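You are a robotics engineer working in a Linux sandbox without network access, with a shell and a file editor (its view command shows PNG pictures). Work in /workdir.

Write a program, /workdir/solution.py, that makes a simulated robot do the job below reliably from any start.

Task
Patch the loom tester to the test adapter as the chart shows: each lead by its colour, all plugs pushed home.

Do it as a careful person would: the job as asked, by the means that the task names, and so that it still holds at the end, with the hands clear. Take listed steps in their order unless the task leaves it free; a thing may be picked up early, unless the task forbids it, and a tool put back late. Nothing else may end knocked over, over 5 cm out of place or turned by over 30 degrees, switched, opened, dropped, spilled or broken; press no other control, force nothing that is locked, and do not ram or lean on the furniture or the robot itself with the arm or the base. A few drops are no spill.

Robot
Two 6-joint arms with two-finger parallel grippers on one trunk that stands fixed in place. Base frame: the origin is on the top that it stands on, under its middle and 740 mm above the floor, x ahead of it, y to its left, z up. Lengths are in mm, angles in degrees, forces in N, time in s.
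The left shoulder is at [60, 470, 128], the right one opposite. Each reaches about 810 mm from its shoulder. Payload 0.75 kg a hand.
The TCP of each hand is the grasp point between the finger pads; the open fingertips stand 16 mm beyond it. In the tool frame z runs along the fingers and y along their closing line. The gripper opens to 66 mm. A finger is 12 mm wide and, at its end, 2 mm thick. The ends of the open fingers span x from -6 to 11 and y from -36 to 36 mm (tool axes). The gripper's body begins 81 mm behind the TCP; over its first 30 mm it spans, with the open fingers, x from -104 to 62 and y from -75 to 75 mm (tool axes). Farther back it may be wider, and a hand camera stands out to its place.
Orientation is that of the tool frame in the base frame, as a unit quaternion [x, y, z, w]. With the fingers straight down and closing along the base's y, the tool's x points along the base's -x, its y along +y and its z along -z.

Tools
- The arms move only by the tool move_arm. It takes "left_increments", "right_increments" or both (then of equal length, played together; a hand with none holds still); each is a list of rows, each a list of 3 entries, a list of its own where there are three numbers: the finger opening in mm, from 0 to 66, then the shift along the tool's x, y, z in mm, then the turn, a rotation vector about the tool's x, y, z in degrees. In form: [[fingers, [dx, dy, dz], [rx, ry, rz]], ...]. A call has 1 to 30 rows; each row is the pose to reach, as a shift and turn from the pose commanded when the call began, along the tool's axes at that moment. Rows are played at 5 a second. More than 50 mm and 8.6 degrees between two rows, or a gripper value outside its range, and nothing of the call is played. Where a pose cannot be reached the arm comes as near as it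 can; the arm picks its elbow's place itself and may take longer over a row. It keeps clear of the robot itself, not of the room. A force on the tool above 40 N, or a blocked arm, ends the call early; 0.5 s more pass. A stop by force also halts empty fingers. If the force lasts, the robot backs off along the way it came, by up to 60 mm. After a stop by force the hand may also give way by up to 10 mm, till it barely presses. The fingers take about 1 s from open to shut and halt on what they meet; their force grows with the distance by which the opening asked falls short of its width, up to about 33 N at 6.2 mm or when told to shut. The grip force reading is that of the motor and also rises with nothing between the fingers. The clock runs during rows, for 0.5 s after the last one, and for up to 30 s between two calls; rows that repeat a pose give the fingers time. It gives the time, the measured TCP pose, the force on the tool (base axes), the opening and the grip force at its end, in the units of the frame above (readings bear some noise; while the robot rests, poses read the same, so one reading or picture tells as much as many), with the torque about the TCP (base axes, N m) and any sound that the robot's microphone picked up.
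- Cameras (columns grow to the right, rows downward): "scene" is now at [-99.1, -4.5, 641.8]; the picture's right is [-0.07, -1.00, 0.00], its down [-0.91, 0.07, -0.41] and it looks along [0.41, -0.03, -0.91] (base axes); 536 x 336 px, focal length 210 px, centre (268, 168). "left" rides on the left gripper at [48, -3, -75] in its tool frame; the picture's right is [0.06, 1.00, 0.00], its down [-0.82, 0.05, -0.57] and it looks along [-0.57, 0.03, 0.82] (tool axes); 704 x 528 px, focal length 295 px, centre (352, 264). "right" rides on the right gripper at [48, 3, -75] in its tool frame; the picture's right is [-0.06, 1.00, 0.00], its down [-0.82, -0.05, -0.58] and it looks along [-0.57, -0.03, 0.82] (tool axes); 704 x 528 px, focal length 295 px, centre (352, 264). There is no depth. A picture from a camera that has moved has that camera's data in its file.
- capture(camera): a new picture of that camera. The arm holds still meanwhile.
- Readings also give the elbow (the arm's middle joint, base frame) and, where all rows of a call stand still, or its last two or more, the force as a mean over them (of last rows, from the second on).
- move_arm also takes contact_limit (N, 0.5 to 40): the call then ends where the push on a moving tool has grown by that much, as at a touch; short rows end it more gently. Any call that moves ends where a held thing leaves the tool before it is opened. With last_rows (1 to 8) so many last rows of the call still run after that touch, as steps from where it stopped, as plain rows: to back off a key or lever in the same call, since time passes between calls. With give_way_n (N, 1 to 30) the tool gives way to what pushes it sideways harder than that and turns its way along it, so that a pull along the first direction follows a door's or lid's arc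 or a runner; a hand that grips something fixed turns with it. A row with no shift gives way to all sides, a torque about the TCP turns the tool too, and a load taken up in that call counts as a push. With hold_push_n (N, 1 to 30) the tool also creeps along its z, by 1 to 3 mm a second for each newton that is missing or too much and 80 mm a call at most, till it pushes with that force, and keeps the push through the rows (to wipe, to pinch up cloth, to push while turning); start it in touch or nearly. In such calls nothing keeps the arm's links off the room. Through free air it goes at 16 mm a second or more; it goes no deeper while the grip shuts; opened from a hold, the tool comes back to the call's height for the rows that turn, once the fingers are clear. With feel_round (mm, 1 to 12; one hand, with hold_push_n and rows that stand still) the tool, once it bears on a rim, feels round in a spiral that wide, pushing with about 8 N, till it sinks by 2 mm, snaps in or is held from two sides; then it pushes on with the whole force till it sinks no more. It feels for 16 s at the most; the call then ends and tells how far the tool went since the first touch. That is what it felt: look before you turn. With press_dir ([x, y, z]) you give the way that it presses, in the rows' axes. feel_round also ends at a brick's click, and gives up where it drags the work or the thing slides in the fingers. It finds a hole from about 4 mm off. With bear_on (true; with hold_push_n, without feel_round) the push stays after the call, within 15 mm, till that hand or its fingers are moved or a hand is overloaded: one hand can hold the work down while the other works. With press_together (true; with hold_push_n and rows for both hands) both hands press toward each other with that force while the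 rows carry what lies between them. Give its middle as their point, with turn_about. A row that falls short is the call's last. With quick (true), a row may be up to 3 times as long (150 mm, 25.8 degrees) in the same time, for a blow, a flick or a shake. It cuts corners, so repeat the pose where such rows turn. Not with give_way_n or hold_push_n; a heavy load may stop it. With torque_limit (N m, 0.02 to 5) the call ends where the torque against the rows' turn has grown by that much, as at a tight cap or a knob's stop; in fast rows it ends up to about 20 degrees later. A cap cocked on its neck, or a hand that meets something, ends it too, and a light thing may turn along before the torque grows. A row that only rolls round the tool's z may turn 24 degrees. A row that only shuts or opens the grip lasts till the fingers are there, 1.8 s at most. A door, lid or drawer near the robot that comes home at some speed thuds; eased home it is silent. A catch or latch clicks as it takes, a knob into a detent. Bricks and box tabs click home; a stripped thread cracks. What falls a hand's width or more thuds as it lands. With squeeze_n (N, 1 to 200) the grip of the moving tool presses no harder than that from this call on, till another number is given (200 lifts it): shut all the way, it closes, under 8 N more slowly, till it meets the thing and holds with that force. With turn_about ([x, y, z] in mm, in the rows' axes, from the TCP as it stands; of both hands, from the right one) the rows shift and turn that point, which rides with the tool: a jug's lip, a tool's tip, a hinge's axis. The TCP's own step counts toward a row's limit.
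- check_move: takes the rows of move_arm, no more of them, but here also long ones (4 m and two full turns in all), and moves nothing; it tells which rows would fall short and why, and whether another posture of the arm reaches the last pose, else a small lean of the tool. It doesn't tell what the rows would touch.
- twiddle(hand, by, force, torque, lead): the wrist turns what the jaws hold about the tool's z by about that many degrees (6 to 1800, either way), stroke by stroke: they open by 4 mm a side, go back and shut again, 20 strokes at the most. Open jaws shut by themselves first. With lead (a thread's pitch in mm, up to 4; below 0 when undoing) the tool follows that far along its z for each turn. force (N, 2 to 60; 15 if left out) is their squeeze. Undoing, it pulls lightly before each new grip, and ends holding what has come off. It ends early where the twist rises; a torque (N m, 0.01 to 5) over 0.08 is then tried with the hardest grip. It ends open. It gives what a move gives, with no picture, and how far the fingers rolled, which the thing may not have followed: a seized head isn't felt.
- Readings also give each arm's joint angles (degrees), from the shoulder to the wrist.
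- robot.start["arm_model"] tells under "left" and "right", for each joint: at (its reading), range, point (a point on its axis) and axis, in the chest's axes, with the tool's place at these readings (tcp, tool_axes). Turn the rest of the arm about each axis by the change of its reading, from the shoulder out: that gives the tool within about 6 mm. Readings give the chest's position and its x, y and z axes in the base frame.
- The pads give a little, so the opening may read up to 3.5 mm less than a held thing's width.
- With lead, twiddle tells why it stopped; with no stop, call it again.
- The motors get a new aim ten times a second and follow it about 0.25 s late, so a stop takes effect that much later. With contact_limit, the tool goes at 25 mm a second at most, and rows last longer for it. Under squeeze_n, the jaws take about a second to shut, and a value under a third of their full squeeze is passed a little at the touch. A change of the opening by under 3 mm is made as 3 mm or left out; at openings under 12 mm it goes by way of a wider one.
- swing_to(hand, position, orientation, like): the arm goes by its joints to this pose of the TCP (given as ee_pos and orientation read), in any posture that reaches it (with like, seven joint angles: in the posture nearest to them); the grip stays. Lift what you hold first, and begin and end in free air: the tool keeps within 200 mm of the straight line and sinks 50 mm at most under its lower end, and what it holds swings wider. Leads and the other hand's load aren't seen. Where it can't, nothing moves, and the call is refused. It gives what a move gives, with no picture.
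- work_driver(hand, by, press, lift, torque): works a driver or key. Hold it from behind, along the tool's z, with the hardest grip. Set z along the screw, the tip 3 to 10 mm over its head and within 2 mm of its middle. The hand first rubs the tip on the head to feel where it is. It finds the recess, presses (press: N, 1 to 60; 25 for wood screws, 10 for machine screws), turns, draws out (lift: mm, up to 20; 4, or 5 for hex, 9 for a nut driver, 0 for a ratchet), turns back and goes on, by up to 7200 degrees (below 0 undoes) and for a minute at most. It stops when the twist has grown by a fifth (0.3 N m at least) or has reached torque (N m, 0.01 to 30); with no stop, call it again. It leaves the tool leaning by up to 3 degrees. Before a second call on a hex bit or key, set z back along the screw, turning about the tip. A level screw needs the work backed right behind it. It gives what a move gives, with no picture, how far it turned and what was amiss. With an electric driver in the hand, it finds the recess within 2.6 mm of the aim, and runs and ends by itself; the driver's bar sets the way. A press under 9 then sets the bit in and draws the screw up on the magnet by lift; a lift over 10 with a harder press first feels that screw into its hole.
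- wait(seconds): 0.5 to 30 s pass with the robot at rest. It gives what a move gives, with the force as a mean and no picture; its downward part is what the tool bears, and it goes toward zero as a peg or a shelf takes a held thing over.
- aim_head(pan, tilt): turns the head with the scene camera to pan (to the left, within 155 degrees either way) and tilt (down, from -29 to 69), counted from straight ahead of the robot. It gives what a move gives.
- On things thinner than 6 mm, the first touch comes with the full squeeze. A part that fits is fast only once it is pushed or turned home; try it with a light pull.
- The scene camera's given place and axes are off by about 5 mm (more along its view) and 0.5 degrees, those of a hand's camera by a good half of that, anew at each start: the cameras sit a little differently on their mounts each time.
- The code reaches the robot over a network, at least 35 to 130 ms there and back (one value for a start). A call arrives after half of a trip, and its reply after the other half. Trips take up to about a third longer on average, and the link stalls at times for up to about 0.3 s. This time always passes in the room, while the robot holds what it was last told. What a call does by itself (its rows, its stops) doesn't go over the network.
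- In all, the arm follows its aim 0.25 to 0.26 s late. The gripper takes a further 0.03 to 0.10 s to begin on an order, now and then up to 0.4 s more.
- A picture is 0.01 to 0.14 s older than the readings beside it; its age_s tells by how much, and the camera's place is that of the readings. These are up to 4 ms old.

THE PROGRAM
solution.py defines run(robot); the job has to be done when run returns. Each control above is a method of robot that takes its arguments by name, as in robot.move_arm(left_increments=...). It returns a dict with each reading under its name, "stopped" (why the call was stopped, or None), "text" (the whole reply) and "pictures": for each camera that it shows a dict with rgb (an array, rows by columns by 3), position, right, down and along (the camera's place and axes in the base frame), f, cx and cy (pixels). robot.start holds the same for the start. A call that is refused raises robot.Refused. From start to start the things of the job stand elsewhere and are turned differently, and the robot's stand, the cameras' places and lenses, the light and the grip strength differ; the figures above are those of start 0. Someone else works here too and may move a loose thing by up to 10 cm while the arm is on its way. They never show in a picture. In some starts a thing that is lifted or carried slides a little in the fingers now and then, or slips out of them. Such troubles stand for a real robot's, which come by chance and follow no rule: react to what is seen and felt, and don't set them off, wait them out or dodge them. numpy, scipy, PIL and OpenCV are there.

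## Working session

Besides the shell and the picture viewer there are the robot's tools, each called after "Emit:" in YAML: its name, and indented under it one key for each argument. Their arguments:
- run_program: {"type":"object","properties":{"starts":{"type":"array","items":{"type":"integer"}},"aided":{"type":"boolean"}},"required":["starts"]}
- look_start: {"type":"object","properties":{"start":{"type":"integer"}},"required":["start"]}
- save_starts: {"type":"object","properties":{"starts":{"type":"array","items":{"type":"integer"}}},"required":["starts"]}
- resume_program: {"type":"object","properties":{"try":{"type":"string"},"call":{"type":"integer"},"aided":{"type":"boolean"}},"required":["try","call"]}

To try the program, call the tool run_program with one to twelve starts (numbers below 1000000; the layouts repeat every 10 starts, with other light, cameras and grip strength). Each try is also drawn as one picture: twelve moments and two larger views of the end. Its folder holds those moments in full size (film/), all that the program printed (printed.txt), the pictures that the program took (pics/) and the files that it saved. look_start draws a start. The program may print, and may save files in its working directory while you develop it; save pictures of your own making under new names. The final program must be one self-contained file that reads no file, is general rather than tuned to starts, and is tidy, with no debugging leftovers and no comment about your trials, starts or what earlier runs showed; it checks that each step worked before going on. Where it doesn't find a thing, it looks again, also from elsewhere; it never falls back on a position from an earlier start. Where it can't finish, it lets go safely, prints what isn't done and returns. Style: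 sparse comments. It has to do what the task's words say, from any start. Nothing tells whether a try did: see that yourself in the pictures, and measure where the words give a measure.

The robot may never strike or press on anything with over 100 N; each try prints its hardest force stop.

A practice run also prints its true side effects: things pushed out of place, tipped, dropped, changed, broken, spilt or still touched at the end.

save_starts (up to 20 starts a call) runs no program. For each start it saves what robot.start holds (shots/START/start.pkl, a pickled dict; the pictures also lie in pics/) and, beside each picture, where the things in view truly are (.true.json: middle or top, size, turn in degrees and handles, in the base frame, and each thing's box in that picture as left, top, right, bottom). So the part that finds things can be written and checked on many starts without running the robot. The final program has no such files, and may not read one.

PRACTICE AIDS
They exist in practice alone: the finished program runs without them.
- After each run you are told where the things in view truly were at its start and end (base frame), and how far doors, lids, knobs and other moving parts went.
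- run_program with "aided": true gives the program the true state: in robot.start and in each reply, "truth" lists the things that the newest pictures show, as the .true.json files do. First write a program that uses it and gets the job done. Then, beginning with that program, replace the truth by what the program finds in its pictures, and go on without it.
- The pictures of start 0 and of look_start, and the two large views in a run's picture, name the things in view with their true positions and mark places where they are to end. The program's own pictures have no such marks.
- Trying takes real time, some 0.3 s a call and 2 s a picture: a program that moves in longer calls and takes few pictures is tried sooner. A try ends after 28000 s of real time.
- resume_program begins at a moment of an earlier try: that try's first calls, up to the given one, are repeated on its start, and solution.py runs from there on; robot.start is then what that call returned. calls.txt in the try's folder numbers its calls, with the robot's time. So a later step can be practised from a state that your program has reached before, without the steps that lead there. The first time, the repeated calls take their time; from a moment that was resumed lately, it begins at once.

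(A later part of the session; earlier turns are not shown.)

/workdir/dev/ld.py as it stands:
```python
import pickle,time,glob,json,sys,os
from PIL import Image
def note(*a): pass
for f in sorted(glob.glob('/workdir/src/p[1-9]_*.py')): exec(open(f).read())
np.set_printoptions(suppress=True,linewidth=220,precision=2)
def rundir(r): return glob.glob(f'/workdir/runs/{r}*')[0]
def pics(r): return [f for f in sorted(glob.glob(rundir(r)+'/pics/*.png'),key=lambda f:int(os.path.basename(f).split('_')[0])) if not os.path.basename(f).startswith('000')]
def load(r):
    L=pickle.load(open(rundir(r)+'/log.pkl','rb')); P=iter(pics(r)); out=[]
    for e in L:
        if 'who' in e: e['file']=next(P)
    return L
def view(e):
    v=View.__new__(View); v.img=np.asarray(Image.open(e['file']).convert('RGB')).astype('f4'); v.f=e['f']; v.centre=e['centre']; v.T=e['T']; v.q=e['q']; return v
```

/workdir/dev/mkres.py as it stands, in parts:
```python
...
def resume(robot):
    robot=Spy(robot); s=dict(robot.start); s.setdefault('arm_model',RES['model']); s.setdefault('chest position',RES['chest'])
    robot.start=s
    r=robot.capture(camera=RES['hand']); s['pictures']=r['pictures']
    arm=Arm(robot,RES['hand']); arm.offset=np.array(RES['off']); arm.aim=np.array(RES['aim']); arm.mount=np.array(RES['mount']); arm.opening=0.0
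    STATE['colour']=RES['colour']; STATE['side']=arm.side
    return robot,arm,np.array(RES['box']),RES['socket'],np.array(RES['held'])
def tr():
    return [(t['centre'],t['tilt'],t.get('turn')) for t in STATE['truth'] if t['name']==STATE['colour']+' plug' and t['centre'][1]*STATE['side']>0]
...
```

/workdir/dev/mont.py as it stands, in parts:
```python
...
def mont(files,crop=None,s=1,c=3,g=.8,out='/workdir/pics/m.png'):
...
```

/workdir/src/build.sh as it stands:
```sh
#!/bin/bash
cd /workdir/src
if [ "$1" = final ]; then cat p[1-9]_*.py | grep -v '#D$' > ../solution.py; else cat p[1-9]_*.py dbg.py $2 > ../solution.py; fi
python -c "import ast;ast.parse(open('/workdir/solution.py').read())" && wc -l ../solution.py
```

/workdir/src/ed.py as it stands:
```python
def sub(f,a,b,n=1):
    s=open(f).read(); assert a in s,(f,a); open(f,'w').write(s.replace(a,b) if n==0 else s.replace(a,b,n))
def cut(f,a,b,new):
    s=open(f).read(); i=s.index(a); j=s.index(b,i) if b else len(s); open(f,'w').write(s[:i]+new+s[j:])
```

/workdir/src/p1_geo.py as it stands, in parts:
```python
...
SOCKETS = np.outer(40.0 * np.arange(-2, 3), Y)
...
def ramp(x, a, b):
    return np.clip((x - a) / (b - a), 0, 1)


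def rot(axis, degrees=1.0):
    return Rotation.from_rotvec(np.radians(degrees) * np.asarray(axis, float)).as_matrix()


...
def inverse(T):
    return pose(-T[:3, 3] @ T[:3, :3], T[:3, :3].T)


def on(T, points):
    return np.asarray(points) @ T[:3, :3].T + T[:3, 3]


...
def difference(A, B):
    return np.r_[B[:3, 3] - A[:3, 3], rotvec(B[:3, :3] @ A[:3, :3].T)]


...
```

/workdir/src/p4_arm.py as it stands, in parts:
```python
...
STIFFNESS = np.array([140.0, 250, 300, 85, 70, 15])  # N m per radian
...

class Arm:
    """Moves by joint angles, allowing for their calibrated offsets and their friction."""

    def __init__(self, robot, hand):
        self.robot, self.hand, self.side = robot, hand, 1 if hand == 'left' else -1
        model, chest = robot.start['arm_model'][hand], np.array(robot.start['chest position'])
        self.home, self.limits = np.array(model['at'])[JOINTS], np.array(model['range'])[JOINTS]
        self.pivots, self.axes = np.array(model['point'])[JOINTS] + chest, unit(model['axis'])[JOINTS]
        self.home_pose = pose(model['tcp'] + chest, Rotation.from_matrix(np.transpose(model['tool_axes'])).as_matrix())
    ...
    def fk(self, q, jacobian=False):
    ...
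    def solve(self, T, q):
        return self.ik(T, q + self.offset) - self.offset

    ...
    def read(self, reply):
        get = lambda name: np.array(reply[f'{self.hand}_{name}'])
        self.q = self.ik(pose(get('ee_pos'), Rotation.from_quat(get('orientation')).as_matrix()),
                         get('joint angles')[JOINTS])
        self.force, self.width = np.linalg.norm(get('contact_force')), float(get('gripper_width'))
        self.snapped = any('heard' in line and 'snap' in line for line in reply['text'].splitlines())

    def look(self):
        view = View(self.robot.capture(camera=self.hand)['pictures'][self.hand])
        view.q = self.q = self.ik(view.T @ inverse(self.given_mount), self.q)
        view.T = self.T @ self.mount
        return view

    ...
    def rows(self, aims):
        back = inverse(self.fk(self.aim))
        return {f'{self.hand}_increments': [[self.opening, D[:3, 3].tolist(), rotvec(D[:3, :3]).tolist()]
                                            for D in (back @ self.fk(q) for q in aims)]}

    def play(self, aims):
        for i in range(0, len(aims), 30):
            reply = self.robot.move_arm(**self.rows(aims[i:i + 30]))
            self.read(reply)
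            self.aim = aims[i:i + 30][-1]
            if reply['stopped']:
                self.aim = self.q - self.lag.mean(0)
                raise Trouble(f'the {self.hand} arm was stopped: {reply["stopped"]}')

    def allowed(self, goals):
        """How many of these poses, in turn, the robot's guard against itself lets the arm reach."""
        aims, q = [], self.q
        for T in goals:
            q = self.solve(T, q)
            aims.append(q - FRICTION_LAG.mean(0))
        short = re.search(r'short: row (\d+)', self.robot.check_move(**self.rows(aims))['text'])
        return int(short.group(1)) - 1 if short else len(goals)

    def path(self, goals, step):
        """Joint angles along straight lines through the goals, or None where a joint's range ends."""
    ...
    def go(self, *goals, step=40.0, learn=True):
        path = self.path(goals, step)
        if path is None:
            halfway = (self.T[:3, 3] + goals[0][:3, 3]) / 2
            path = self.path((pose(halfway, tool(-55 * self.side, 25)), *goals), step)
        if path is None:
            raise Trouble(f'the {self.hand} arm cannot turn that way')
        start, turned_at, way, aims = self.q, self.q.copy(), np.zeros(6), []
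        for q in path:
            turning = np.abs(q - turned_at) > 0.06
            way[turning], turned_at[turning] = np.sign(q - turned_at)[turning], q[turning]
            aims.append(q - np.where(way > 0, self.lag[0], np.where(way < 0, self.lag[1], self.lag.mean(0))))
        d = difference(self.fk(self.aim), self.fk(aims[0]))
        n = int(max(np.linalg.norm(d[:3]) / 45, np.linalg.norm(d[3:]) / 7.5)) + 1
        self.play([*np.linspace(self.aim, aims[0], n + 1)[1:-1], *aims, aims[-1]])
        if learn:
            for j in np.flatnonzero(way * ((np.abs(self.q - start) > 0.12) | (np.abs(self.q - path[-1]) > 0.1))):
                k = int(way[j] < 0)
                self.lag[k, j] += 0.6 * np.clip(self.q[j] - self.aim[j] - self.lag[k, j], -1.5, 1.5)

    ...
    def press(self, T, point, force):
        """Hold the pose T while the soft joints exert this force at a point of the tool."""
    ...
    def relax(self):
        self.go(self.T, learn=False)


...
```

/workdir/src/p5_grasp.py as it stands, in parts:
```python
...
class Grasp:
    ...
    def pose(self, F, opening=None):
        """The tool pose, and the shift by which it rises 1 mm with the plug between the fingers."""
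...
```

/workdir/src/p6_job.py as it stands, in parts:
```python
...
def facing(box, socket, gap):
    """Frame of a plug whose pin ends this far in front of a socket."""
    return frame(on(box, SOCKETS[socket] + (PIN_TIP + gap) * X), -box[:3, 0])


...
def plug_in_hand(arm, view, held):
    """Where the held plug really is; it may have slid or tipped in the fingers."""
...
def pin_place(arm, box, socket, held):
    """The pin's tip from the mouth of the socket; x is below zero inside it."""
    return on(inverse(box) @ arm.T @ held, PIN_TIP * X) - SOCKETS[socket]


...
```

```bash
cd /workdir && cut -c1-700 runs/013_start1/printed.txt | head -40
```

```text
[{'name': 'red plug', 'centre': [292.0, -341.0, 7.0], 'size': [13.0, 13.0, 58.0], 'yaw': 179.0, 'tilt': 90, 'foot_top_z': [-2.0, 15.0]}, {'name': 'red plug', 'centre': [128.0, 141.0, 45.0], 'size': [13.0, 13.0, 58.0], 'yaw': 94.0, 'tilt': 89, 'foot_top_z': [37.0, 54.0]}] [-12.    0.7   0.3]
15 [-12.1   0.7   0.3] [23.8, -12.7, -5.4] [0.25, -0.13, -0.14] 11.5 418.6
    ["left joints allow a turn about the tool's z of: [220.0, -120.0]", 'stops so far: 1, the hardest at 40 N']
[([128.0, 141.0, 45.0], 89, None)]
20 [-13.    0.8   0.2] [25.4, -12.0, -4.9] [0.13, 0.08, 0.0] 11.5 421.2
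    ["left joints allow a turn about the tool's z of: [220.0, -120.0]", 'stops so far: 1, the hardest at 40 N']
[([127.0, 141.0, 45.0], 89, None)]
25 [-13.3   0.8   0.1] [33.0, -13.7, -4.1] [0.16, 0.23, -0.11] 11.5 423.8
    ["left joints allow a turn about the tool's z of: [220.0, -120.0]", 'stops so far: 1, the hardest at 40 N']
[([127.0, 141.0, 46.0], 88, None)]
   [8] move_arm: stopped in row 4 (left hand): the force on the tool passed its limit at 40 N (the readings are from after the 
30 [-13.3   0.    0.1] [0.7, -4.0, -1.2] [0.18, 0.13, -0.12] 11.5 425.2
    ["left joints allow a turn about the tool's z of: [220.0, -120.0]", 'stops so far: 2, the hardest at 40 N', 'stopped in row 4 (left hand): the force on the tool passed its limit at 40 N (the readings are from after the stop); the commanded pose is now the measured one']
[([127.0, 141.0, 46.0], 88, None)]
                                                                                                                                                                                                                                                                                                                                                                                                                                                                                                                                                                                                                                                                                                                            
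```

```bash
cd /workdir && cat > src/x1.py <<'E'
def run(robot):
    robot,arm,box,socket,held=resume(robot)
    def tryit(name,shift=(0,0,0),turn=(0,0,0),force=17):
        tip=pin_place(arm,box,socket,held)
        F=facing(box,socket,tip[0])
        c=on(box,SOCKETS[socket]-6*X); R=rot(box[:3,:3]@np.array(turn,float))
        F=pose(c+R@(F[:3,3]-c)+box[:3,:3]@np.array(shift,float),R@F[:3,:3])
        try: arm.press(F@inverse(held),held[:3,3],-force*box[:3,0])
        except Trouble as t: arm.aim=arm.q.copy()
        print(name,shift,turn,pin_place(arm,box,socket,held),difference(facing(box,socket,0)@inverse(held),arm.T)[3:],STATE['F'][arm.hand],arm.snapped)
        return arm.snapped
    V=[dict(),dict(shift=(0,-1.5,0)),dict(shift=(0,-3,0)),dict(shift=(0,1.5,0)),dict(),dict(shift=(0,0,-1.5)),dict(shift=(0,0,-3)),dict(shift=(0,0,1.5)),dict(shift=(0,0,3)),dict(),
       dict(turn=(0,3,0)),dict(turn=(0,-3,0)),dict(),dict(turn=(0,0,3)),dict(turn=(0,0,-3)),dict(),dict(turn=(10,0,0)),dict(turn=(-2,0,0)),dict(turn=(-10,0,0)),dict()]
    for v in V:
        if tryit('a',**v): break
    arm.look(); print(tr())
    print(' '*2600)
E
python dev/mkres.py 012_start1 309 src/x1.py
```

```text
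CompletedProcess(args=['/workdir/src/build.sh', 'x', 'x_tmp.py'], returncode=0, stdout='1439 ../solution.py\n', stderr='')
```

Emit:
resume_program:
  try: "012_start1"
  call: 309
  aided: true

```text
start 1: the program ran to its end; ended at 438 s after 18 calls; force stops 0; side effects: lt red lead b is still touched; picture: runs/014_start1/film.png
truly, at the start (base frame, mm): red patch lead middle [277.0, -59.0, 2.0]; red plug middle [291.0, -358.0, 7.0], turned 2.0 degrees; red plug middle [263.0, 239.0, 7.0], turned -175.0 degrees; yellow patch lead middle [150.0, 48.0, 3.0]; yellow plug middle [173.0, 346.0, 6.0], turned 175.0 degrees; green patch lead middle [206.0, -142.0, 3.0]; green plug middle [199.0, -441.0, 6.0], turned 179.0 degrees; green plug middle [246.0, 152.0, 6.0], turned -18.0 degrees; blue patch lead middle [315.0, 87.0, 2.0]; blue plug middle [314.0, -212.0, 7.0], turned -1.0 degrees; blue plug middle [315.0, 386.0, 7.0], turned -180.0 degrees; black patch lead middle [186.0, -22.0, 2.0]; black plug middle [159.0, -320.0, 7.0], turned -25.0 degrees; black plug middle [214.0, 275.0, 7.0], turned -7.0 degrees
truly, at the end (base frame, mm): red patch lead middle [274.0, -51.0, 10.0]; red plug middle [292.0, -339.0, 7.0], turned 179.0 degrees; red plug middle [123.0, 140.0, 45.0], turned 94.0 degrees; yellow patch lead middle [220.0, 1.0, 17.0]; yellow plug middle [123.0, -220.0, 45.0], turned -90.0 degrees; yellow plug middle [123.0, 220.0, 45.0], turned -90.0 degrees; green patch lead middle [264.0, -52.0, 18.0]; green plug middle [124.0, -180.0, 45.0], turned -93.0 degrees; green plug middle [123.0, 100.0, 45.0], turned 90.0 degrees; blue patch lead middle [328.0, 88.0, 2.0]; blue plug middle [314.0, -209.0, 7.0], turned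 171.0 degrees; blue plug middle [315.0, 387.0, 7.0], turned 180.0 degrees; black patch lead middle [260.0, 11.0, 18.0]; black plug middle [127.0, -100.0, 45.0], turned -91.0 degrees; black plug middle [124.0, 180.0, 45.0], turned 89.0 degrees; patch chart middle [-189.0, 16.0, 133.0], turned 80.0 degrees
```

```bash
cd /workdir && cut -c1-200 runs/014_start1/printed.txt | grep -v '^ *$' | head -40
```

```text
a (0, 0, 0) (0, 0, 0) [-12.7   1.1   0.3] [0.5 0.1 0.1] [ 27.2 -16.9  -5. ] False
a (0, -1.5, 0) (0, 0, 0) [-12.8   1.1   0.2] [ 0.5 -0.   0.2] [25.7 -9.9 -5.3] False
a (0, -3, 0) (0, 0, 0) [-12.9   1.1   0.2] [ 0.5 -0.   0.2] [23.5 -5.6 -5.7] False
a (0, 1.5, 0) (0, 0, 0) [-13.    1.1   0.3] [ 0.5 -0.1  0.4] [ 30.5 -19.8  -5.3] False
a (0, 0, 0) (0, 0, 0) [-13.    1.1   0.3] [ 0.5 -0.1  0.4] [ 19.2  -5.  -12.6] False
a (0, 0, -1.5) (0, 0, 0) [-13.    1.2   0.3] [ 0.4 -0.1  0.3] [20.9 -5.1 -8.1] False
a (0, 0, -3) (0, 0, 0) [-13.1   1.2   0.4] [ 0.4 -0.1  0.3] [21.1 -6.4 -5.2] False
a (0, 0, 1.5) (0, 0, 0) [-13.1   1.2   0.4] [ 0.4 -0.1  0.3] [ 16.5  -3.9 -14.3] False
a (0, 0, 3) (0, 0, 0) [-13.1   1.1   0.5] [ 0.6 -0.1  0.4] [ 20.8  -5.4 -13.6] False
a (0, 0, 0) (0, 0, 0) [-13.1   1.1   0.5] [ 0.5 -0.1  0.4] [24.6 -9.6 -7.5] False
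a (0, 0, 0) (0, 3, 0) [-13.4   0.9   1.9] [-0.   1.9  0.2] [13.8  0.6 -9.9] False
a (0, 0, 0) (0, -3, 0) [-13.9   0.8  -0.2] [ 0.4 -2.3  0.1] [ 27.8 -16.1  -4.2] False
a (0, 0, 0) (0, 0, 0) [-14.    0.8   0.5] [-0.1 -1.3 -0.1] [ 17.2  -5.2 -11.1] False
a (0, 0, 0) (0, 0, 3) [-14.7   0.3   0.6] [-0.  -0.3  1.7] [ 28.1 -18.   -4.7] False
a (0, 0, 0) (0, 0, -3) [-14.9   1.3   1. ] [ 0.4 -0.4 -1.3] [ 13.8   4.4 -12.1] False
   [17] move_arm: heard: snap
a (0, 0, 0) (0, 0, 0) [-17.7   1.2   1. ] [ 0.4  0.2 -0.6] [ 22.9 -14.9  -5.9] True
[([123.0, 140.0, 45.0], 89, None)]
```

```bash
cd /workdir && cat > src/x1.py <<'E'
def press2(self, goals, point, force, hold=2):
    aims, before = [], self.q
    for T in goals:
        q = self.solve(T, before)
        J = self.fk(q + self.offset, True)[1]
        torque = (np.degrees(force @ J[:3]) + np.cross(T[:3, :3] @ point, force) @ J[3:]) / 1000
        way = ramp(q - before, -0.03, 0.03)
        aims += hold * [q + np.degrees(torque / STIFFNESS) - way * self.lag[0] - (1 - way) * self.lag[1]]
        before = q
    try: self.play([(self.aim + aims[0]) / 2, *aims, aims[-1]])
    except Trouble: self.aim = self.q.copy(); print('STOP')
def run(robot):
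    robot,arm,box,socket,held=resume(robot)
    def goal(depth,turn=(0,0,0)):
        F=facing(box,socket,-depth)
        c=on(box,SOCKETS[socket]-6*X); R=rot(box[:3,:3]@np.array(turn,float))
        return pose(c+R@(F[:3,3]-c),R@F[:3,:3])@inverse(held)
    def rep(*a): print(*a,pin_place(arm,box,socket,held),difference(goal(0),arm.T)[3:],STATE['F'][arm.hand],arm.snapped)
    for name,turns in MODES:
        for force in (12,12,15,15,18,18,21,21):
            d=-pin_place(arm,box,socket,held)[0]
            press2(arm,[goal(d+1,t) for t in turns+[(0,0,0)]],held[:3,3],-force*box[:3,0]); rep(name,force)
            if arm.snapped: break
        arm.relax(); v=arm.look(); print(tr()); held=plug_in_hand(arm,v,held); rep('now')
        for force in (6,10,13,16,19,22):
            d=-pin_place(arm,box,socket,held)[0]
            if d<11: break
            press2(arm,[goal(d-1,t) for t in [(6,0,0),(-6,0,0),(0,0,0)]],held[:3,3],force*box[:3,0]); rep('pull',force)
        arm.relax(); v=arm.look(); print(tr()); held=plug_in_hand(arm,v,held); rep('now')
        if -pin_place(arm,box,socket,held)[0]<3: break
    print(' '*2600)
MODES=[('twist',[(7,0,0),(-7,0,0)]),('pitch',[(0,3,0),(0,-3,0)]),('yaw',[(0,0,3),(0,0,-3)])]
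E
python dev/mkres.py 012_start1 309 src/x1.py
```

```text
CompletedProcess(args=['/workdir/src/build.sh', 'x', 'x_tmp.py'], returncode=0, stdout='1454 ../solution.py\n', stderr='')
```

Emit:
resume_program:
  try: "012_start1"
  call: 309
  aided: true

```text
start 1: the program crashed; ended at 416 s after 2 calls; force stops 0; side effects: lt red lead b is still touched; picture: runs/015_start1/film.png
truly, at the start (base frame, mm): red patch lead middle [277.0, -59.0, 2.0]; red plug middle [291.0, -358.0, 7.0], turned 2.0 degrees; red plug middle [263.0, 239.0, 7.0], turned -175.0 degrees; yellow patch lead middle [150.0, 48.0, 3.0]; yellow plug middle [173.0, 346.0, 6.0], turned 175.0 degrees; green patch lead middle [206.0, -142.0, 3.0]; green plug middle [199.0, -441.0, 6.0], turned 179.0 degrees; green plug middle [246.0, 152.0, 6.0], turned -18.0 degrees; blue patch lead middle [315.0, 87.0, 2.0]; blue plug middle [314.0, -212.0, 7.0], turned -1.0 degrees; blue plug middle [315.0, 386.0, 7.0], turned -180.0 degrees; black patch lead middle [186.0, -22.0, 2.0]; black plug middle [159.0, -320.0, 7.0], turned -25.0 degrees; black plug middle [214.0, 275.0, 7.0], turned -7.0 degrees
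truly, at the end (base frame, mm): red patch lead middle [276.0, -52.0, 10.0]; red plug middle [292.0, -341.0, 7.0], turned 179.0 degrees; red plug middle [128.0, 141.0, 45.0], turned 94.0 degrees; yellow patch lead middle [220.0, 1.0, 17.0]; yellow plug middle [123.0, -220.0, 45.0], turned -90.0 degrees; yellow plug middle [123.0, 220.0, 45.0], turned -90.0 degrees; green patch lead middle [264.0, -52.0, 18.0]; green plug middle [124.0, -180.0, 45.0], turned -93.0 degrees; green plug middle [123.0, 100.0, 45.0], turned 90.0 degrees; blue patch lead middle [328.0, 88.0, 2.0]; blue plug middle [314.0, -209.0, 7.0], turned 171.0 degrees; blue plug middle [315.0, 387.0, 7.0], turned 180.0 degrees; black patch lead middle [261.0, 12.0, 18.0]; black plug middle [127.0, -100.0, 45.0], turned -91.0 degrees; black plug middle [124.0, 180.0, 45.0], turned 89.0 degrees; patch chart middle [-189.0, 16.0, 133.0], turned 80.0 degrees
Traceback (most recent call last):
  File "solution.py", line 1444, in run
    press2(arm,[goal(d+1,t) for t in turns+[(0,0,0)]],held[:3,3],-force*box[:3,0]); rep(name,force)
    ~~~~~~^^^^^^^^^^^^^^^^^^^^^^^^^^^^^^^^^^^^^^^^^^^^^^^^^^^^^^^^^^^^^^^^^^^^^^^^
  File "solution.py", line 1432, in press2
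    try: self.play([(self.aim + aims[0]) / 2, *aims, aims[-1]])
         ~~~~~~~~~^^^^^^^^^^^^^^^^^^^^^^^^^^^^^^^^^^^^^^^^^^^^^
  File "solution.py", line 536, in play
    reply = self.robot.move_arm(**self.rows(aims[i:i + 30]))
  File "solution.py", line 1376, in call
    r = f(**k)
Refused: row 4 steps farther than a row can; nothing moved
```

```bash
cd /workdir && cut -c1-200 runs/015_start1/printed.txt | grep -v '^ *$' | head -80
```

```text
Traceback (most recent call last):
  File "solution.py", line 1444, in run
    press2(arm,[goal(d+1,t) for t in turns+[(0,0,0)]],held[:3,3],-force*box[:3,0]); rep(name,force)
    ~~~~~~^^^^^^^^^^^^^^^^^^^^^^^^^^^^^^^^^^^^^^^^^^^^^^^^^^^^^^^^^^^^^^^^^^^^^^^^
  File "solution.py", line 1432, in press2
    try: self.play([(self.aim + aims[0]) / 2, *aims, aims[-1]])
         ~~~~~~~~~^^^^^^^^^^^^^^^^^^^^^^^^^^^^^^^^^^^^^^^^^^^^^
  File "solution.py", line 536, in play
    reply = self.robot.move_arm(**self.rows(aims[i:i + 30]))
  File "solution.py", line 1376, in call
    r = f(**k)
Refused: row 4 steps farther than a row can; nothing moved
```

```bash
cd /workdir/src && python - <<'E'
from ed import *
cut('p4_arm.py','    def play(self, aims):','    def allowed(','''    def play(self, stations):
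        aims = [self.aim]
        for q in stations:
            d = difference(self.fk(aims[-1]), self.fk(q))
            n = int(max(np.linalg.norm(d[:3]) / 46, np.linalg.norm(d[3:]) / 7.8)) + 1
            aims.extend(np.linspace(aims[-1], q, n + 1)[1:])
        for i in range(1, len(aims), 30):
            reply = self.robot.move_arm(**self.rows(aims[i:i + 30]))
            self.read(reply)
            self.aim = aims[i:i + 30][-1]
            if reply['stopped']:
                self.aim = self.q.copy()
                raise Stopped(f'the {self.hand} arm was {reply["stopped"]}')

''')
cut('p4_arm.py','''        d = difference(self.fk(self.aim), self.fk(aims[0]))''','        if learn:','''        self.play([*aims, aims[-1]])
''')
sub('p4_arm.py','''class Arm:''','''class Stopped(Trouble):
    """The robot ended a move early."""


class Arm:''')
E
cd .. && python dev/mkres.py 012_start1 309 src/x1.py
```

```text
CompletedProcess(args=['/workdir/src/build.sh', 'x', 'x_tmp.py'], returncode=0, stdout='1461 ../solution.py\n', stderr='')
```

Emit:
resume_program:
  try: "012_start1"
  call: 309
  aided: true

```text
start 1: the program ran to its end; ended at 433 s after 11 calls; force stops 0; side effects: lt red lead b is still touched; picture: runs/016_start1/film.png
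truly, at the start (base frame, mm): red patch lead middle [277.0, -59.0, 2.0]; red plug middle [291.0, -358.0, 7.0], turned 2.0 degrees; red plug middle [263.0, 239.0, 7.0], turned -175.0 degrees; yellow patch lead middle [150.0, 48.0, 3.0]; yellow plug middle [173.0, 346.0, 6.0], turned 175.0 degrees; green patch lead middle [206.0, -142.0, 3.0]; green plug middle [199.0, -441.0, 6.0], turned 179.0 degrees; green plug middle [246.0, 152.0, 6.0], turned -18.0 degrees; blue patch lead middle [315.0, 87.0, 2.0]; blue plug middle [314.0, -212.0, 7.0], turned -1.0 degrees; blue plug middle [315.0, 386.0, 7.0], turned -180.0 degrees; black patch lead middle [186.0, -22.0, 2.0]; black plug middle [159.0, -320.0, 7.0], turned -25.0 degrees; black plug middle [214.0, 275.0, 7.0], turned -7.0 degrees
truly, at the end (base frame, mm): red patch lead middle [283.0, -48.0, 9.0]; red plug middle [292.0, -337.0, 7.0], turned 178.0 degrees; red plug middle [147.0, 141.0, 43.0], turned 88.0 degrees; yellow patch lead middle [220.0, 1.0, 17.0]; yellow plug middle [123.0, -220.0, 45.0], turned -90.0 degrees; yellow plug middle [123.0, 220.0, 45.0], turned -90.0 degrees; green patch lead middle [264.0, -50.0, 18.0]; green plug middle [124.0, -180.0, 45.0], turned -93.0 degrees; green plug middle [123.0, 100.0, 45.0], turned 90.0 degrees; blue patch lead middle [328.0, 88.0, 2.0]; blue plug middle [314.0, -209.0, 7.0], turned 171.0 degrees; blue plug middle [315.0, 387.0, 7.0], turned 180.0 degrees; black patch lead middle [264.0, 14.0, 18.0]; black plug middle [127.0, -100.0, 45.0], turned -91.0 degrees; black plug middle [124.0, 180.0, 45.0], turned 89.0 degrees; patch chart middle [-189.0, 16.0, 133.0], turned 80.0 degrees
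```

```bash
cd /workdir && cut -c1-200 runs/016_start1/printed.txt | grep -v '^ *$' | grep -v 'inhand free' | head -80
```

```text
twist 12 [-13.4   1.    0.5] [ 0.5  0.5 -0.1] [ 8.1  7.5 -1.2] False
   [3] move_arm: heard: snap
twist 12 [-15.8   0.7   0.6] [ 0.3  0.3 -0. ] [ 8.4  7.8 -1.3] True
[([124.0, 140.0, 45.0], 89, None)]
[5#1] inhand [ 0.1 -0.1  0. ] [ 0.  -0.1  0.7] 0.58
      truth [124.0, 140.0, 45.0] 89
[5#1] inhand wide [ 0.3  0.  -0.5] [  0.2 -12.4   0.7] 0.73
now [-15.6   0.   -6.1] [  0.2 -12.1   0.6] [ 1.2 -2.6 -1.8] False
pull 6 [-15.5  -0.2   0.1] [ 0.   0.2 -0.1] [-16.2  12.9   1.5] False
pull 10 [-14.7  -0.4   0.3] [-0.1  0.3  0.1] [-19.4  12.7   2.9] False
pull 13 [-13.2  -0.5   0.2] [-0.6  0.2  0.2] [-22.8  13.1   3.7] False
   [9] move_arm: heard: pop
pull 16 [ 7.1 -0.  -3.5] [-0.8 -2.1  1.9] [-7.5  9.9  0.2] False
[([147.0, 141.0, 43.0], 91, None)]
[11#2] inhand [-0.3 -0.1 -0. ] [-0.   0.  -0.6] 0.78
      truth [147.0, 141.0, 43.0] 91
now [ 7.4  1.  -3. ] [ 0.1 -2.   1.4] [-0.3  1.5 -1. ] False
```

```bash
cd /workdir/runs && grep -vE "push |settle|enter|truth|inhand|rings|aimed|down|shut|near|heard" 012_start0/printed.txt | cut -c1-230 | grep -v '^ *$' | head -90
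```

```text
Chart: A red 2, B yellow 4, C green 1, D blue 5, E black 3
[16#5] calib [  0.   -0.4   0.3   1.5  -0.5  -3.6   4.6  -1.   -4.8   0.1  -0.   -0.2 108.7 178.8  -0.4] 2 (3 3 5 4 4) 0.22 [1.2 1.2 1.2 1.3] [ 0.7 -0.6 -0.4  1.3  0.1 -0.5 -0.3 -0.3]
[18#6] calib [ -0.   -0.3   0.2   1.6  -0.6  -3.6   4.6  -1.   -5.    0.1  -0.   -0.2 108.7 178.   -0.4] 3 (4 4 6 5 5) 0.23 [1.2 1.2 1.2 1.2] [ 0.9 -0.6 -0.3  1.2 -0.1 -0.5 -0.5 -0.4]
[18#6] labels 12345 0.90
[18#6] plugs {red:(119.15 157.49 98.31 2.29) yellow:(147.74 242.91 87.53 2.28) green:(205.85 209.07 76.96 2.17) blue:(305.48 234.63 91.77 2.26) black:(163.76 352.05 97.45 2.29)}
[18#6] plugs {red:(119.39 157.53 98.76 2.25) yellow:(147.75 242.40 87.47 2.25) green:(205.66 208.74 76.77 2.25) blue:(305.79 235.07 90.92 2.32) black:(163.59 352.15 97.72 2.31)}
[18#6] plugs {green:(205.76 209.21 76.95 2.17) blue:(305.48 235.73 91.12 2.16) black:(162.88 352.35 97.93 2.29)}
[18#6] plugs {green:(205.74 209.09 77.26 2.24) blue:(305.98 234.70 90.93 2.24)}
[18#6] plugs {red:(119.70 157.31 98.82 2.20) yellow:(147.72 242.42 87.81 2.28) green:(206.10 209.14 77.48 2.24) black:(163.28 352.01 98.05 2.33)}
[18#6] plugs {red:(119.38 157.46 98.74 2.26) yellow:(147.81 242.54 87.89 2.17) green:(205.57 208.97 76.80 2.23) blue:(305.37 235.09 90.95 2.30) black:(163.23 352.25 97.73 2.23)}
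[29#11] calib [   0.     0.1   -0.1   -3.9    1.8   -0.6   -1.3    0.8   -0.    -0.1   -0.3    0.   110.9 -183.3   -1.1] 1 (4 4 4 4 4) 0.17 [0.9 0.9 1.  1.3] [-0.3 -0.2  0.2 -0.1 -0.6 -0.4  0.4  0.6]
[34#13] calib [   0.     0.2   -0.1   -3.8    1.9   -0.7   -1.3    1.1    0.     0.    -0.3    0.   110.5 -183.8   -1.1] 3 (4 5 5 5 4) 0.22 [0.9 0.9 1.  1.3] [-0.5 -0.  -0.  -0.1 -0.7 -0.1  0.5  0.3]
[34#13] labels ABCDE 0.93
[34#13] plugs {red:(203.54 -432.75 -92.71 1.87) yellow:(126.55 -355.52 -93.55 2.19) green:(158.10 -386.12 -99.95 2.18) black:(247.57 -244.27 -82.69 2.26)}
[34#13] plugs {red:(203.26 -432.97 -92.43 2.25) yellow:(126.13 -355.83 -93.33 2.16) green:(157.61 -386.87 -100.36 2.23) blue:(316.18 -366.87 -89.85 2.17) black:(247.13 -243.98 -82.59 1.99)}
[34#13] plugs {yellow:(126.72 -355.57 -93.81 2.14) green:(158.21 -386.31 -99.79 2.15) blue:(316.55 -366.49 -89.27 2.18) black:(247.76 -244.47 -83.02 2.32)}
[34#13] plugs {red:(203.41 -432.96 -92.98 2.02) blue:(316.37 -367.03 -90.57 2.28) black:(247.71 -243.99 -83.09 2.25)}
[34#13] plugs {red:(203.58 -432.99 -92.31 2.10) yellow:(126.55 -356.07 -93.83 1.88) green:(157.96 -386.66 -100.46 2.13) blue:(316.31 -367.20 -89.95 2.16) black:(247.77 -244.55 -82.98 2.24)}
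[34#13] plugs {yellow:(126.82 -355.75 -93.17 2.04) green:(157.59 -389.38 -99.56 1.89) black:(247.54 -244.97 -83.22 2.40)}
[34#13] plugs {}
[36#13] overreach red [ 203.6 -433. ] 45
[37#13] overreach yellow [ 126.8 -355.8] 0
[38#13] overreach green [ 157.6 -389.4] 0
[39#13] overreach black [163.2 352.3] 0
[39#13] options ((-105.97 0 red) (0.99 1 yellow) (2.56 1 green) (4.83 0 green))
[39#13] === next left red () 45
[41#14] plugs {red:(118.35 157.43 98.46 2.37) yellow:(146.82 242.71 87.18 2.24) green:(205.40 209.61 78.36 2.01)}
[42#14] grasp {pitch:30 roll:29 skew:0 along:7 opening:17 floor:0 for_plugging:False cost:29.35} 81.92 3.25 12.75
[56#15] place (119.50 45 -55)
[61#15] overreach red [ 205.4 -388. ] 0
[61#15] options ((-11.38 0 red) (0.99 1 yellow) (2.56 1 green) (4.82 0 green))
[61#15] === next left red () 0
[63#16] plugs {red:(163.08 209.85 93.57 2.23) yellow:(148.29 241.76 91.44 2.35) green:(206.99 209.13 77.53 2.20)}
[64#16] grasp {pitch:0 roll:0 skew:0 along:-3 opening:17 floor:3.50 for_plugging:False cost:27.00} 44.43 6.50 3.62
[72#17] place (59.69 20 -70)
[76#17] options ((0.99 1 yellow) (2.56 1 green) (2.66 0 black) (4.90 0 green))
[76#17] === next right yellow () 0
[79#18] plugs {red:(195.54 -360.04 -85.28 1.94) yellow:(129.33 -348.12 -95.63 2.34) green:(157.66 -386.67 -100.24 2.33)}
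[83#18] grasp {pitch:0 roll:0 skew:-8 along:-3 opening:24 floor:3.50 for_plugging:False cost:27.40} 31.05 10.60 2.62
[93#19] place (156.81 -20 20)
[98#19] overreach red [ 195.5 -360. ] 0
[99#19] overreach yellow [ 151.2 -330.2] 0
[100#19] overreach green [ 157.7 -386.7] 0
[100#19] options ((-15.82 1 yellow) (2.56 1 green) (2.66 0 black) (4.12 0 yellow))
[100#19] === next right yellow () 0
[102#20] plugs {red:(196.23 -360.44 -85.07 2.30) yellow:(151.22 -334.24 -103.52 2.37) green:(157.62 -386.80 -100.26 2.25) black:(248.22 -244.45 -82.76 2.07)}
[107#20] grasp {pitch:0 roll:0 skew:0 along:7 opening:24 floor:3.50 for_plugging:False cost:28.00} 30.38 13.56 2.25
[119#21] place (90.60 -20 55)
[124#21] overreach yellow [ 209.4 -327.7] 0
[124#21] options ((2.56 1 green) (2.66 0 black) (3.89 0 yellow) (4.90 0 green))
[124#21] === next right green () 0
[126#22] plugs {red:(191.43 -360.07 -87.04 2.24) yellow:(210.85 -330.62 -95.74 2.19) green:(157.74 -386.38 -100.33 2.27)}
[130#22] grasp {pitch:30 roll:-8 skew:0 along:-3 opening:24 floor:0 for_plugging:True cost:1.20} 1.92 11.61 0.00
   [160] move_arm: stopped in row 4 (right hand): the force on the tool passed its limit at 40 N (the readings are from after the stop); the commanded pose is now the measured one
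green plug, right side: the right arm was stopped: stopped in row 4 (right hand): the force on the tool passed its limit at 40 N (the readings are from after the stop); the commanded pose is now the measured one
[168#24] overreach red [ 191.4 -360.1] 0
[168#24] options ((2.66 0 black) (4.33 0 yellow) (4.90 0 green) (6.94 1 black))
[168#24] === next left black () 0
[171#25] plugs {red:(231.67 234.37 78.72 1.87) yellow:(145.53 262.13 101.86 2.25) black:(163.67 349.99 97.87 2.33)}
[173#25] grasp {pitch:30 roll:15 skew:0 along:-3 opening:24 floor:0 for_plugging:True cost:2.25} 3.28 10.57 0.00
[210#28] seat black [-0.7 -0.1 -0.8] 1.00 1.00
[210#28] plugs {red:(231.56 234.38 82.68 2.22) yellow:(145.42 262.92 101.87 2.24) green:(217.70 197.38 88.04 2.17) blue:(305.74 234.72 89.84 2.14)}
[211#28] overreach yellow [145.4 262.9] 0
[211#28] options ((-13.06 1 black) (4.18 0 yellow) (5.44 0 green) (10.47 1 blue))
[211#28] === next right black () 0
[214#29] plugs {yellow:(210.47 -332.24 -93.82 2.24) green:(222.84 -182.52 -131.24 2.13) black:(252.92 -249.93 -84.48 2.31)}
[215#29] grasp {pitch:30 roll:0 skew:0 along:-3 opening:24 floor:0 for_plugging:True cost:0.00} 0.00 59.74 0.00
[246#32] seat black [ 0.2 -0.7 -0.7] 1.00 1.00
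[246#32] plugs {green:(214.71 -120.85 175.04 2.01)}
[246#32] options ((4.46 0 yellow) (5.44 0 green) (12.22 1 red) (17.15 1 green))
[246#32] === next left yellow () 0
[249#33] plugs {yellow:(144.82 262.18 101.70 2.30) green:(220.22 191.24 93.45 2.10)}
[250#33] grasp {pitch:30 roll:22 skew:0 along:-3 opening:24 floor:0 for_plugging:True cost:3.30} 3.74 12.55 0.00
[280#36] seat yellow [ 0.6 -0.   0.1] 0.99 1.00
[280#36] plugs {red:(233.29 234.25 85.59 2.11) green:(220.39 193.35 93.61 2.11) blue:(303.33 233.58 87.72 2.05)}
[280#36] options ((5.58 0 green) (12.22 1 red) (17.14 1 yellow) (17.15 1 green))
[280#36] === next left green () 0
[282#37] plugs {red:(232.74 234.65 85.86 2.15) green:(220.06 194.16 93.98 2.14) blue:(305.23 235.33 91.49 2.23)}
[283#37] grasp {pitch:30 roll:0 skew:0 along:-14 opening:24 floor:3.50 for_plugging:False cost:28.30} 37.15 22.96 8.85
[293#38] place (19.51 0 -50)
[297#38] options ((12.22 1 red) (17.14 1 yellow) (17.15 1 green) (18.47 1 blue))
[297#38] === next right red () 0
   [298] move_arm: stopped in row 6 (left hand): the force on the tool passed its limit at 42 N (the readings are from after the stop); the commanded pose is now the measured one
red plug, right side: the left arm was stopped: stopped in row 6 (left hand): the force on the tool passed its limit at 42 N (the readings are from after the stop); the commanded pose is now the measured one
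[300#38] options ((17.14 1 yellow) (17.15 1 green) (18.47 1 blue) (20.05 0 green))
[300#38] === next right yellow () 0
[303#39] plugs {red:(179.91 -291.65 -55.00 2.32) yellow:(211.50 -264.75 -82.29 2.28) blue:(316.37 -367.70 -89.65 2.31)}
[305#40] plugs {red:(180.65 -291.98 -55.37 2.31) yellow:(211.71 -265.00 -82.23 2.39)}
[306#40] grasp {pitch:25 roll:0 skew:0 along:-3 opening:24 floor:0 for_plugging:True cost:1.50} 1.50 16.00 0.00
[333#43] seat yellow [0.4 0.2 0.3] 0.99 1.00
```

View /workdir/runs/012_start0/film.png

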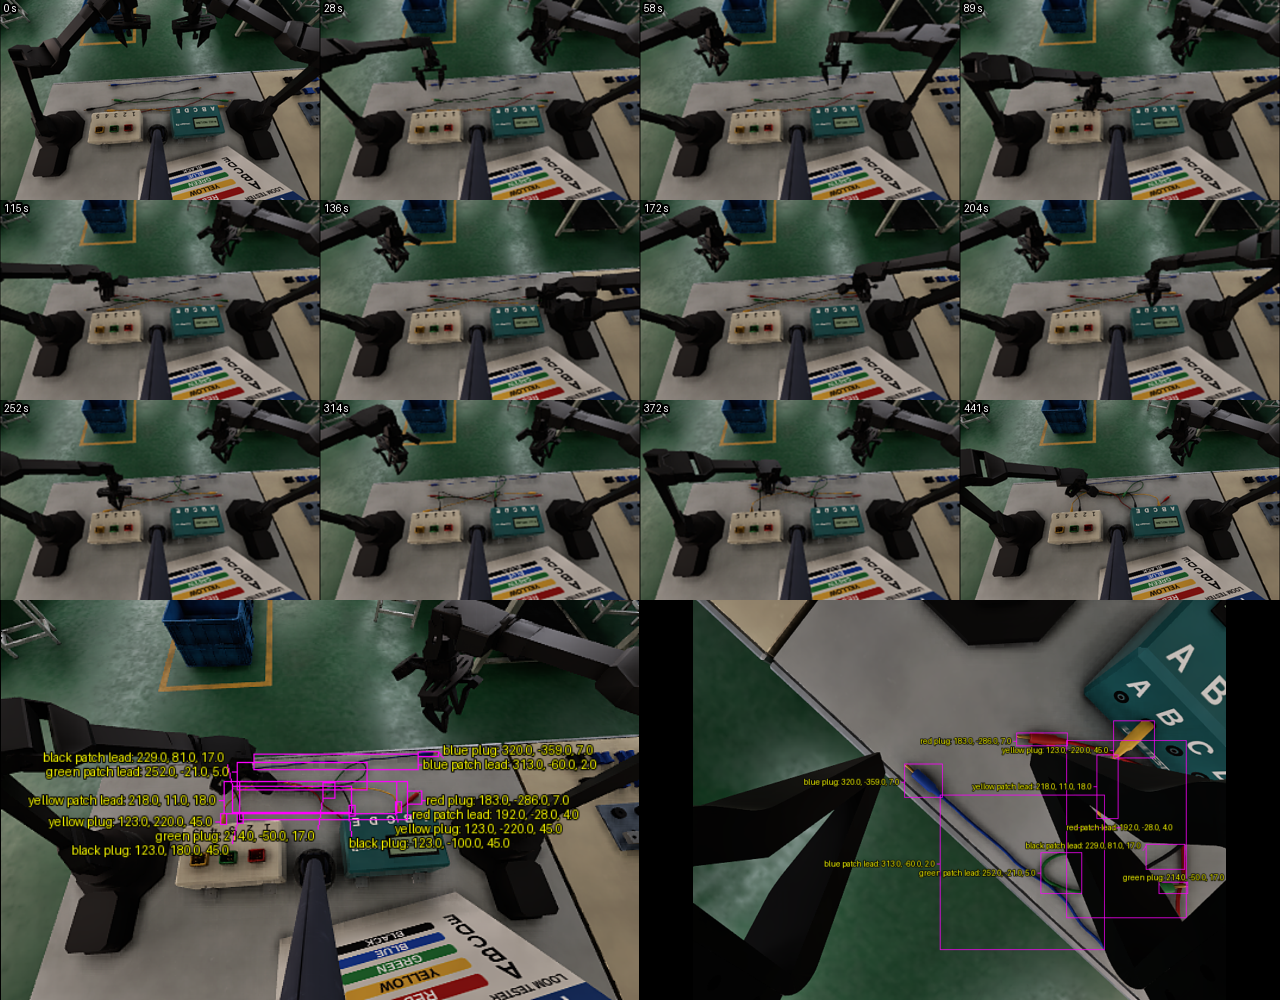

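```bash
cd /workdir/runs && sed -n 288,303p 012_start0/calls.txt; sed -n '/^\[283#37\]/,/^\[303#39\]/p' 012_start0/printed.txt | cut -c1-170; tail -30 012_start0/printed.txt | grep -v '^ *$' | cut -c1-200 | tail -22; ls 012_start0/pics | sed -n 36,48p
```

```text
288 364.0 s move_arm
289 365.0 s move_arm
290 366.3 s move_arm
291 367.2 s move_arm
292 368.6 s move_arm
293 369.5 s move_arm
294 372.3 s move_arm
295 373.2 s move_arm
296 374.4 s move_arm
297 375.9 s move_arm
298 377.6 s move_arm
299 378.8 s move_arm
300 379.5 s swing_to
301 381.0 s move_arm
302 383.2 s move_arm
303 383.2 s capture
[283#37] grasp {pitch:30 roll:0 skew:0 along:-14 opening:24 floor:3.50 for_plugging:False cost:28.30} 37.15 22.96 8.85
[286#37] settle 1 1.45
[287#38] near [-0.1 -0.9  0.7 -0.3 -0.   0.2] 0.76
      truth [221.0, 197.0, 7.0] 91
[289#38] settle 1 0.45
[290#38] down [-0.6  0.3 -0.7 -0.   0.4 -0.2]
[293#38] shut [-0.2  0.2  0.   0.1 -0.   0.2] 11.80
      truth [221.0, 197.0, 7.0] 89
[293#38] place (19.51 0 -50)
[297#38] options ((12.22 1 red) (17.14 1 yellow) (17.15 1 green) (18.47 1 blue))
[297#38] === next right red () 0
   [298] move_arm: stopped in row 6 (left hand): the force on the tool passed its limit at 42 N (the readings are from after the stop); the commanded pose is now the meas
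red plug, right side: the left arm was stopped: stopped in row 6 (left hand): the force on the tool passed its limit at 42 N (the readings are from after the stop); the c
[300#38] options ((17.14 1 yellow) (17.15 1 green) (18.47 1 blue) (20.05 0 green))
[300#38] === next right yellow () 0
[303#39] plugs {red:(179.91 -291.65 -55.00 2.32) yellow:(211.50 -264.75 -82.29 2.28) blue:(316.37 -367.70 -89.65 2.31)}
IndexError: index 944 is out of bounds for axis 0 with size 921
Traceback (most recent call last):
  File "solution.py", line 1407, in run
    try: _run(Spy(robot))
         ~~~~^^^^^^^^^^^^
  File "solution.py", line 1347, in run
    patch(panels)
    ~~~~~^^^^^^^^
  File "solution.py", line 1309, in patch
    handle(panel, colour, failed[panel, colour], bool(blockers or pull), pull)
    ~~~~~~^^^^^^^^^^^^^^^^^^^^^^^^^^^^^^^^^^^^^^^^^^^^^^^^^^^^^^^^^^^^^^^^^^^^
  File "solution.py", line 1232, in handle
    move_aside(panel, colour, panel.free_place(clutter, pull), up)
                              ~~~~~~~~~~~~~~~~^^^^^^^^^^^^^^^
  File "solution.py", line 853, in free_place
    + 0.03 * clutter.area(along - 32, along + 32, aside - 22, aside + 22)
             ~~~~~~~~~~~~^^^^^^^^^^^^^^^^^^^^^^^^^^^^^^^^^^^^^^^^^^^^^^^^
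  File "solution.py", line 759, in area
    return (self.sums[b, d] - self.sums[a, d] - self.sums[b, c] + self.sums[a, c]) * MAP_CELL ** 2
            ~~~~~~~~~^^^^^^
IndexError: index 944 is out of bounds for axis 0 with size 921
calls 353 robot s 441.0 cpu 42
049_left.png
056_left.json
056_left.png
076_left.json
076_left.png
080_left.json
080_left.png
095_right.json
095_right.png
103_right.json
103_right.png
121_right.json
121_right.png
```

```bash
cd /workdir && cat > solution.py <<'E'
def run(robot):
    print(robot.start['text'])
    robot.capture(camera='left'); robot.capture(camera='scene'); robot.capture(camera='right')
    print(' '*2600)
E
```

```text
(no output)
```

Emit:
resume_program:
  try: "012_start0"
  call: 298
  aided: true

```text
start 0: the program ran to its end; ended at 378 s after 3 calls; force stops 2, the hardest at 42 N; side effects: none; picture: runs/017_start0/film.png
truly, at the start (base frame, mm): red patch lead middle [161.0, -136.0, 2.0]; red plug middle [208.0, -428.0, 7.0], turned 179.0 degrees; yellow patch lead middle [137.0, -54.0, 3.0]; yellow plug middle [129.0, -352.0, 6.0], turned -2.0 degrees; yellow plug middle [148.0, 245.0, 6.0], turned 178.0 degrees; green patch lead middle [187.0, -85.0, 4.0]; green plug middle [161.0, -382.0, 6.0], turned -9.0 degrees; green plug middle [207.0, 213.0, 7.0], turned 161.0 degrees; blue patch lead middle [313.0, -60.0, 2.0]; blue plug middle [320.0, -359.0, 7.0], turned 0.0 degrees; blue plug middle [306.0, 239.0, 7.0], turned -178.0 degrees; black patch lead middle [206.0, 58.0, 2.0]; black plug middle [248.0, -238.0, 7.0], turned -170.0 degrees; black plug middle [163.0, 354.0, 7.0], turned 8.0 degrees
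truly, at the end (base frame, mm): red patch lead middle [188.0, -26.0, 5.0]; red plug middle [182.0, -287.0, 7.0], turned 37.0 degrees; red plug middle [284.0, 242.0, 7.0], turned 150.0 degrees; yellow patch lead middle [218.0, 26.0, 11.0]; yellow plug middle [212.0, -259.0, 7.0], turned 9.0 degrees; yellow plug middle [123.0, 220.0, 45.0], turned -88.0 degrees; green patch lead middle [249.0, -4.0, 6.0]; green plug middle [197.0, -31.0, 12.0], turned -116.0 degrees; green plug middle [261.0, 246.0, 7.0], turned -171.0 degrees; blue patch lead middle [313.0, -60.0, 2.0]; blue plug middle [320.0, -359.0, 7.0], turned 1.0 degrees; blue plug middle [306.0, 239.0, 7.0], turned -179.0 degrees; black patch lead middle [229.0, 93.0, 20.0]; black plug middle [123.0, -100.0, 45.0], turned 91.0 degrees; black plug middle [123.0, 180.0, 45.0], turned -83.0 degrees
```

```bash
cd /workdir && grep -v '^ *$' runs/017_start0/printed.txt | cut -c1-200; ls runs/017_start0/pics | tail; cat dev/mont.py
```

```text
time_s: 377.6
left_ee_pos: [253.6, 244.3, 147.8]
left_orientation: [0.495, 0.823, 0.128, -0.247]
left_contact_force: [-6.7, 8.6, -1.5]
left_torque: [0.3, 0.11, 0.0]
left_gripper_width: 15.6
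left_gripper_force: 0.0
left_joint angles: [51.8, 11.5, 0.0, 96.7, -3.7, 104.0, -10.2]
left_elbow: [133.1, 377.0, 410.0]
right_ee_pos: [272.2, -318.2, 200.5]
right_orientation: [-0.37, 0.9, -0.063, -0.223]
right_contact_force: [2.6, 1.6, 1.9]
right_torque: [-0.15, 0.21, 0.01]
right_gripper_width: 65.7
right_gripper_force: 0.0
right_joint angles: [36.3, -0.8, 0.0, 100.5, -0.9, 107.2, -8.6]
right_elbow: [104.0, -436.9, 428.9]
left joints allow a turn about the tool's z of: [160.0, -180.0]
chest position: [0.2, -0.0, 128.0]
chest axes: [[1.0, 0.0, 0.0], [0.0, 1.0, 0.0], [0.0, 0.0, 1.0]]
head pan, tilt: [-4.2, 65.9]
stops so far: 2, the hardest at 42 N
stopped in row 6 (left hand): the force on the tool passed its limit at 42 N (the readings are from after the stop); the commanded pose is now the measured one
336_left.json
336_left.png
337_scene.json
337_scene.png
338_right.json
338_right.png
import sys,glob,numpy as np
from PIL import Image,ImageDraw
def mont(files,crop=None,s=1,c=3,g=.8,out='/workdir/pics/m.png'):
    ims=[Image.open(f).convert('RGB') for f in files]
    if crop: ims=[m.crop(crop) for m in ims]
    ims=[m.resize((int(m.width*s),int(m.height*s)),Image.BICUBIC).point(lambda v:255*(v/255)**g) for m in ims]
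    w,h=ims[0].size; W=Image.new('RGB',(w*c,h*((len(ims)+c-1)//c)))
    for i,(m,f) in enumerate(zip(ims,files)):
        ImageDraw.Draw(m).text((2,2),f.split('/')[-1][:-4],fill=(255,0,255)); W.paste(m,((i%c)*w,(i//c)*h))
    W.save(out)
```

```bash
cd /workdir && python -c "
import sys; sys.path.insert(0,'dev')
from mont import *
d='runs/017_start0/pics/'
import glob
a=sorted(glob.glob('runs/012_start0/pics/28*_left.png'))
print(a)
mont([d+'336_left.png',d+'338_right.png']+a[-2:],None,1,2)"
```

```text
['runs/012_start0/pics/282_left.png', 'runs/012_start0/pics/286_left.png']
```

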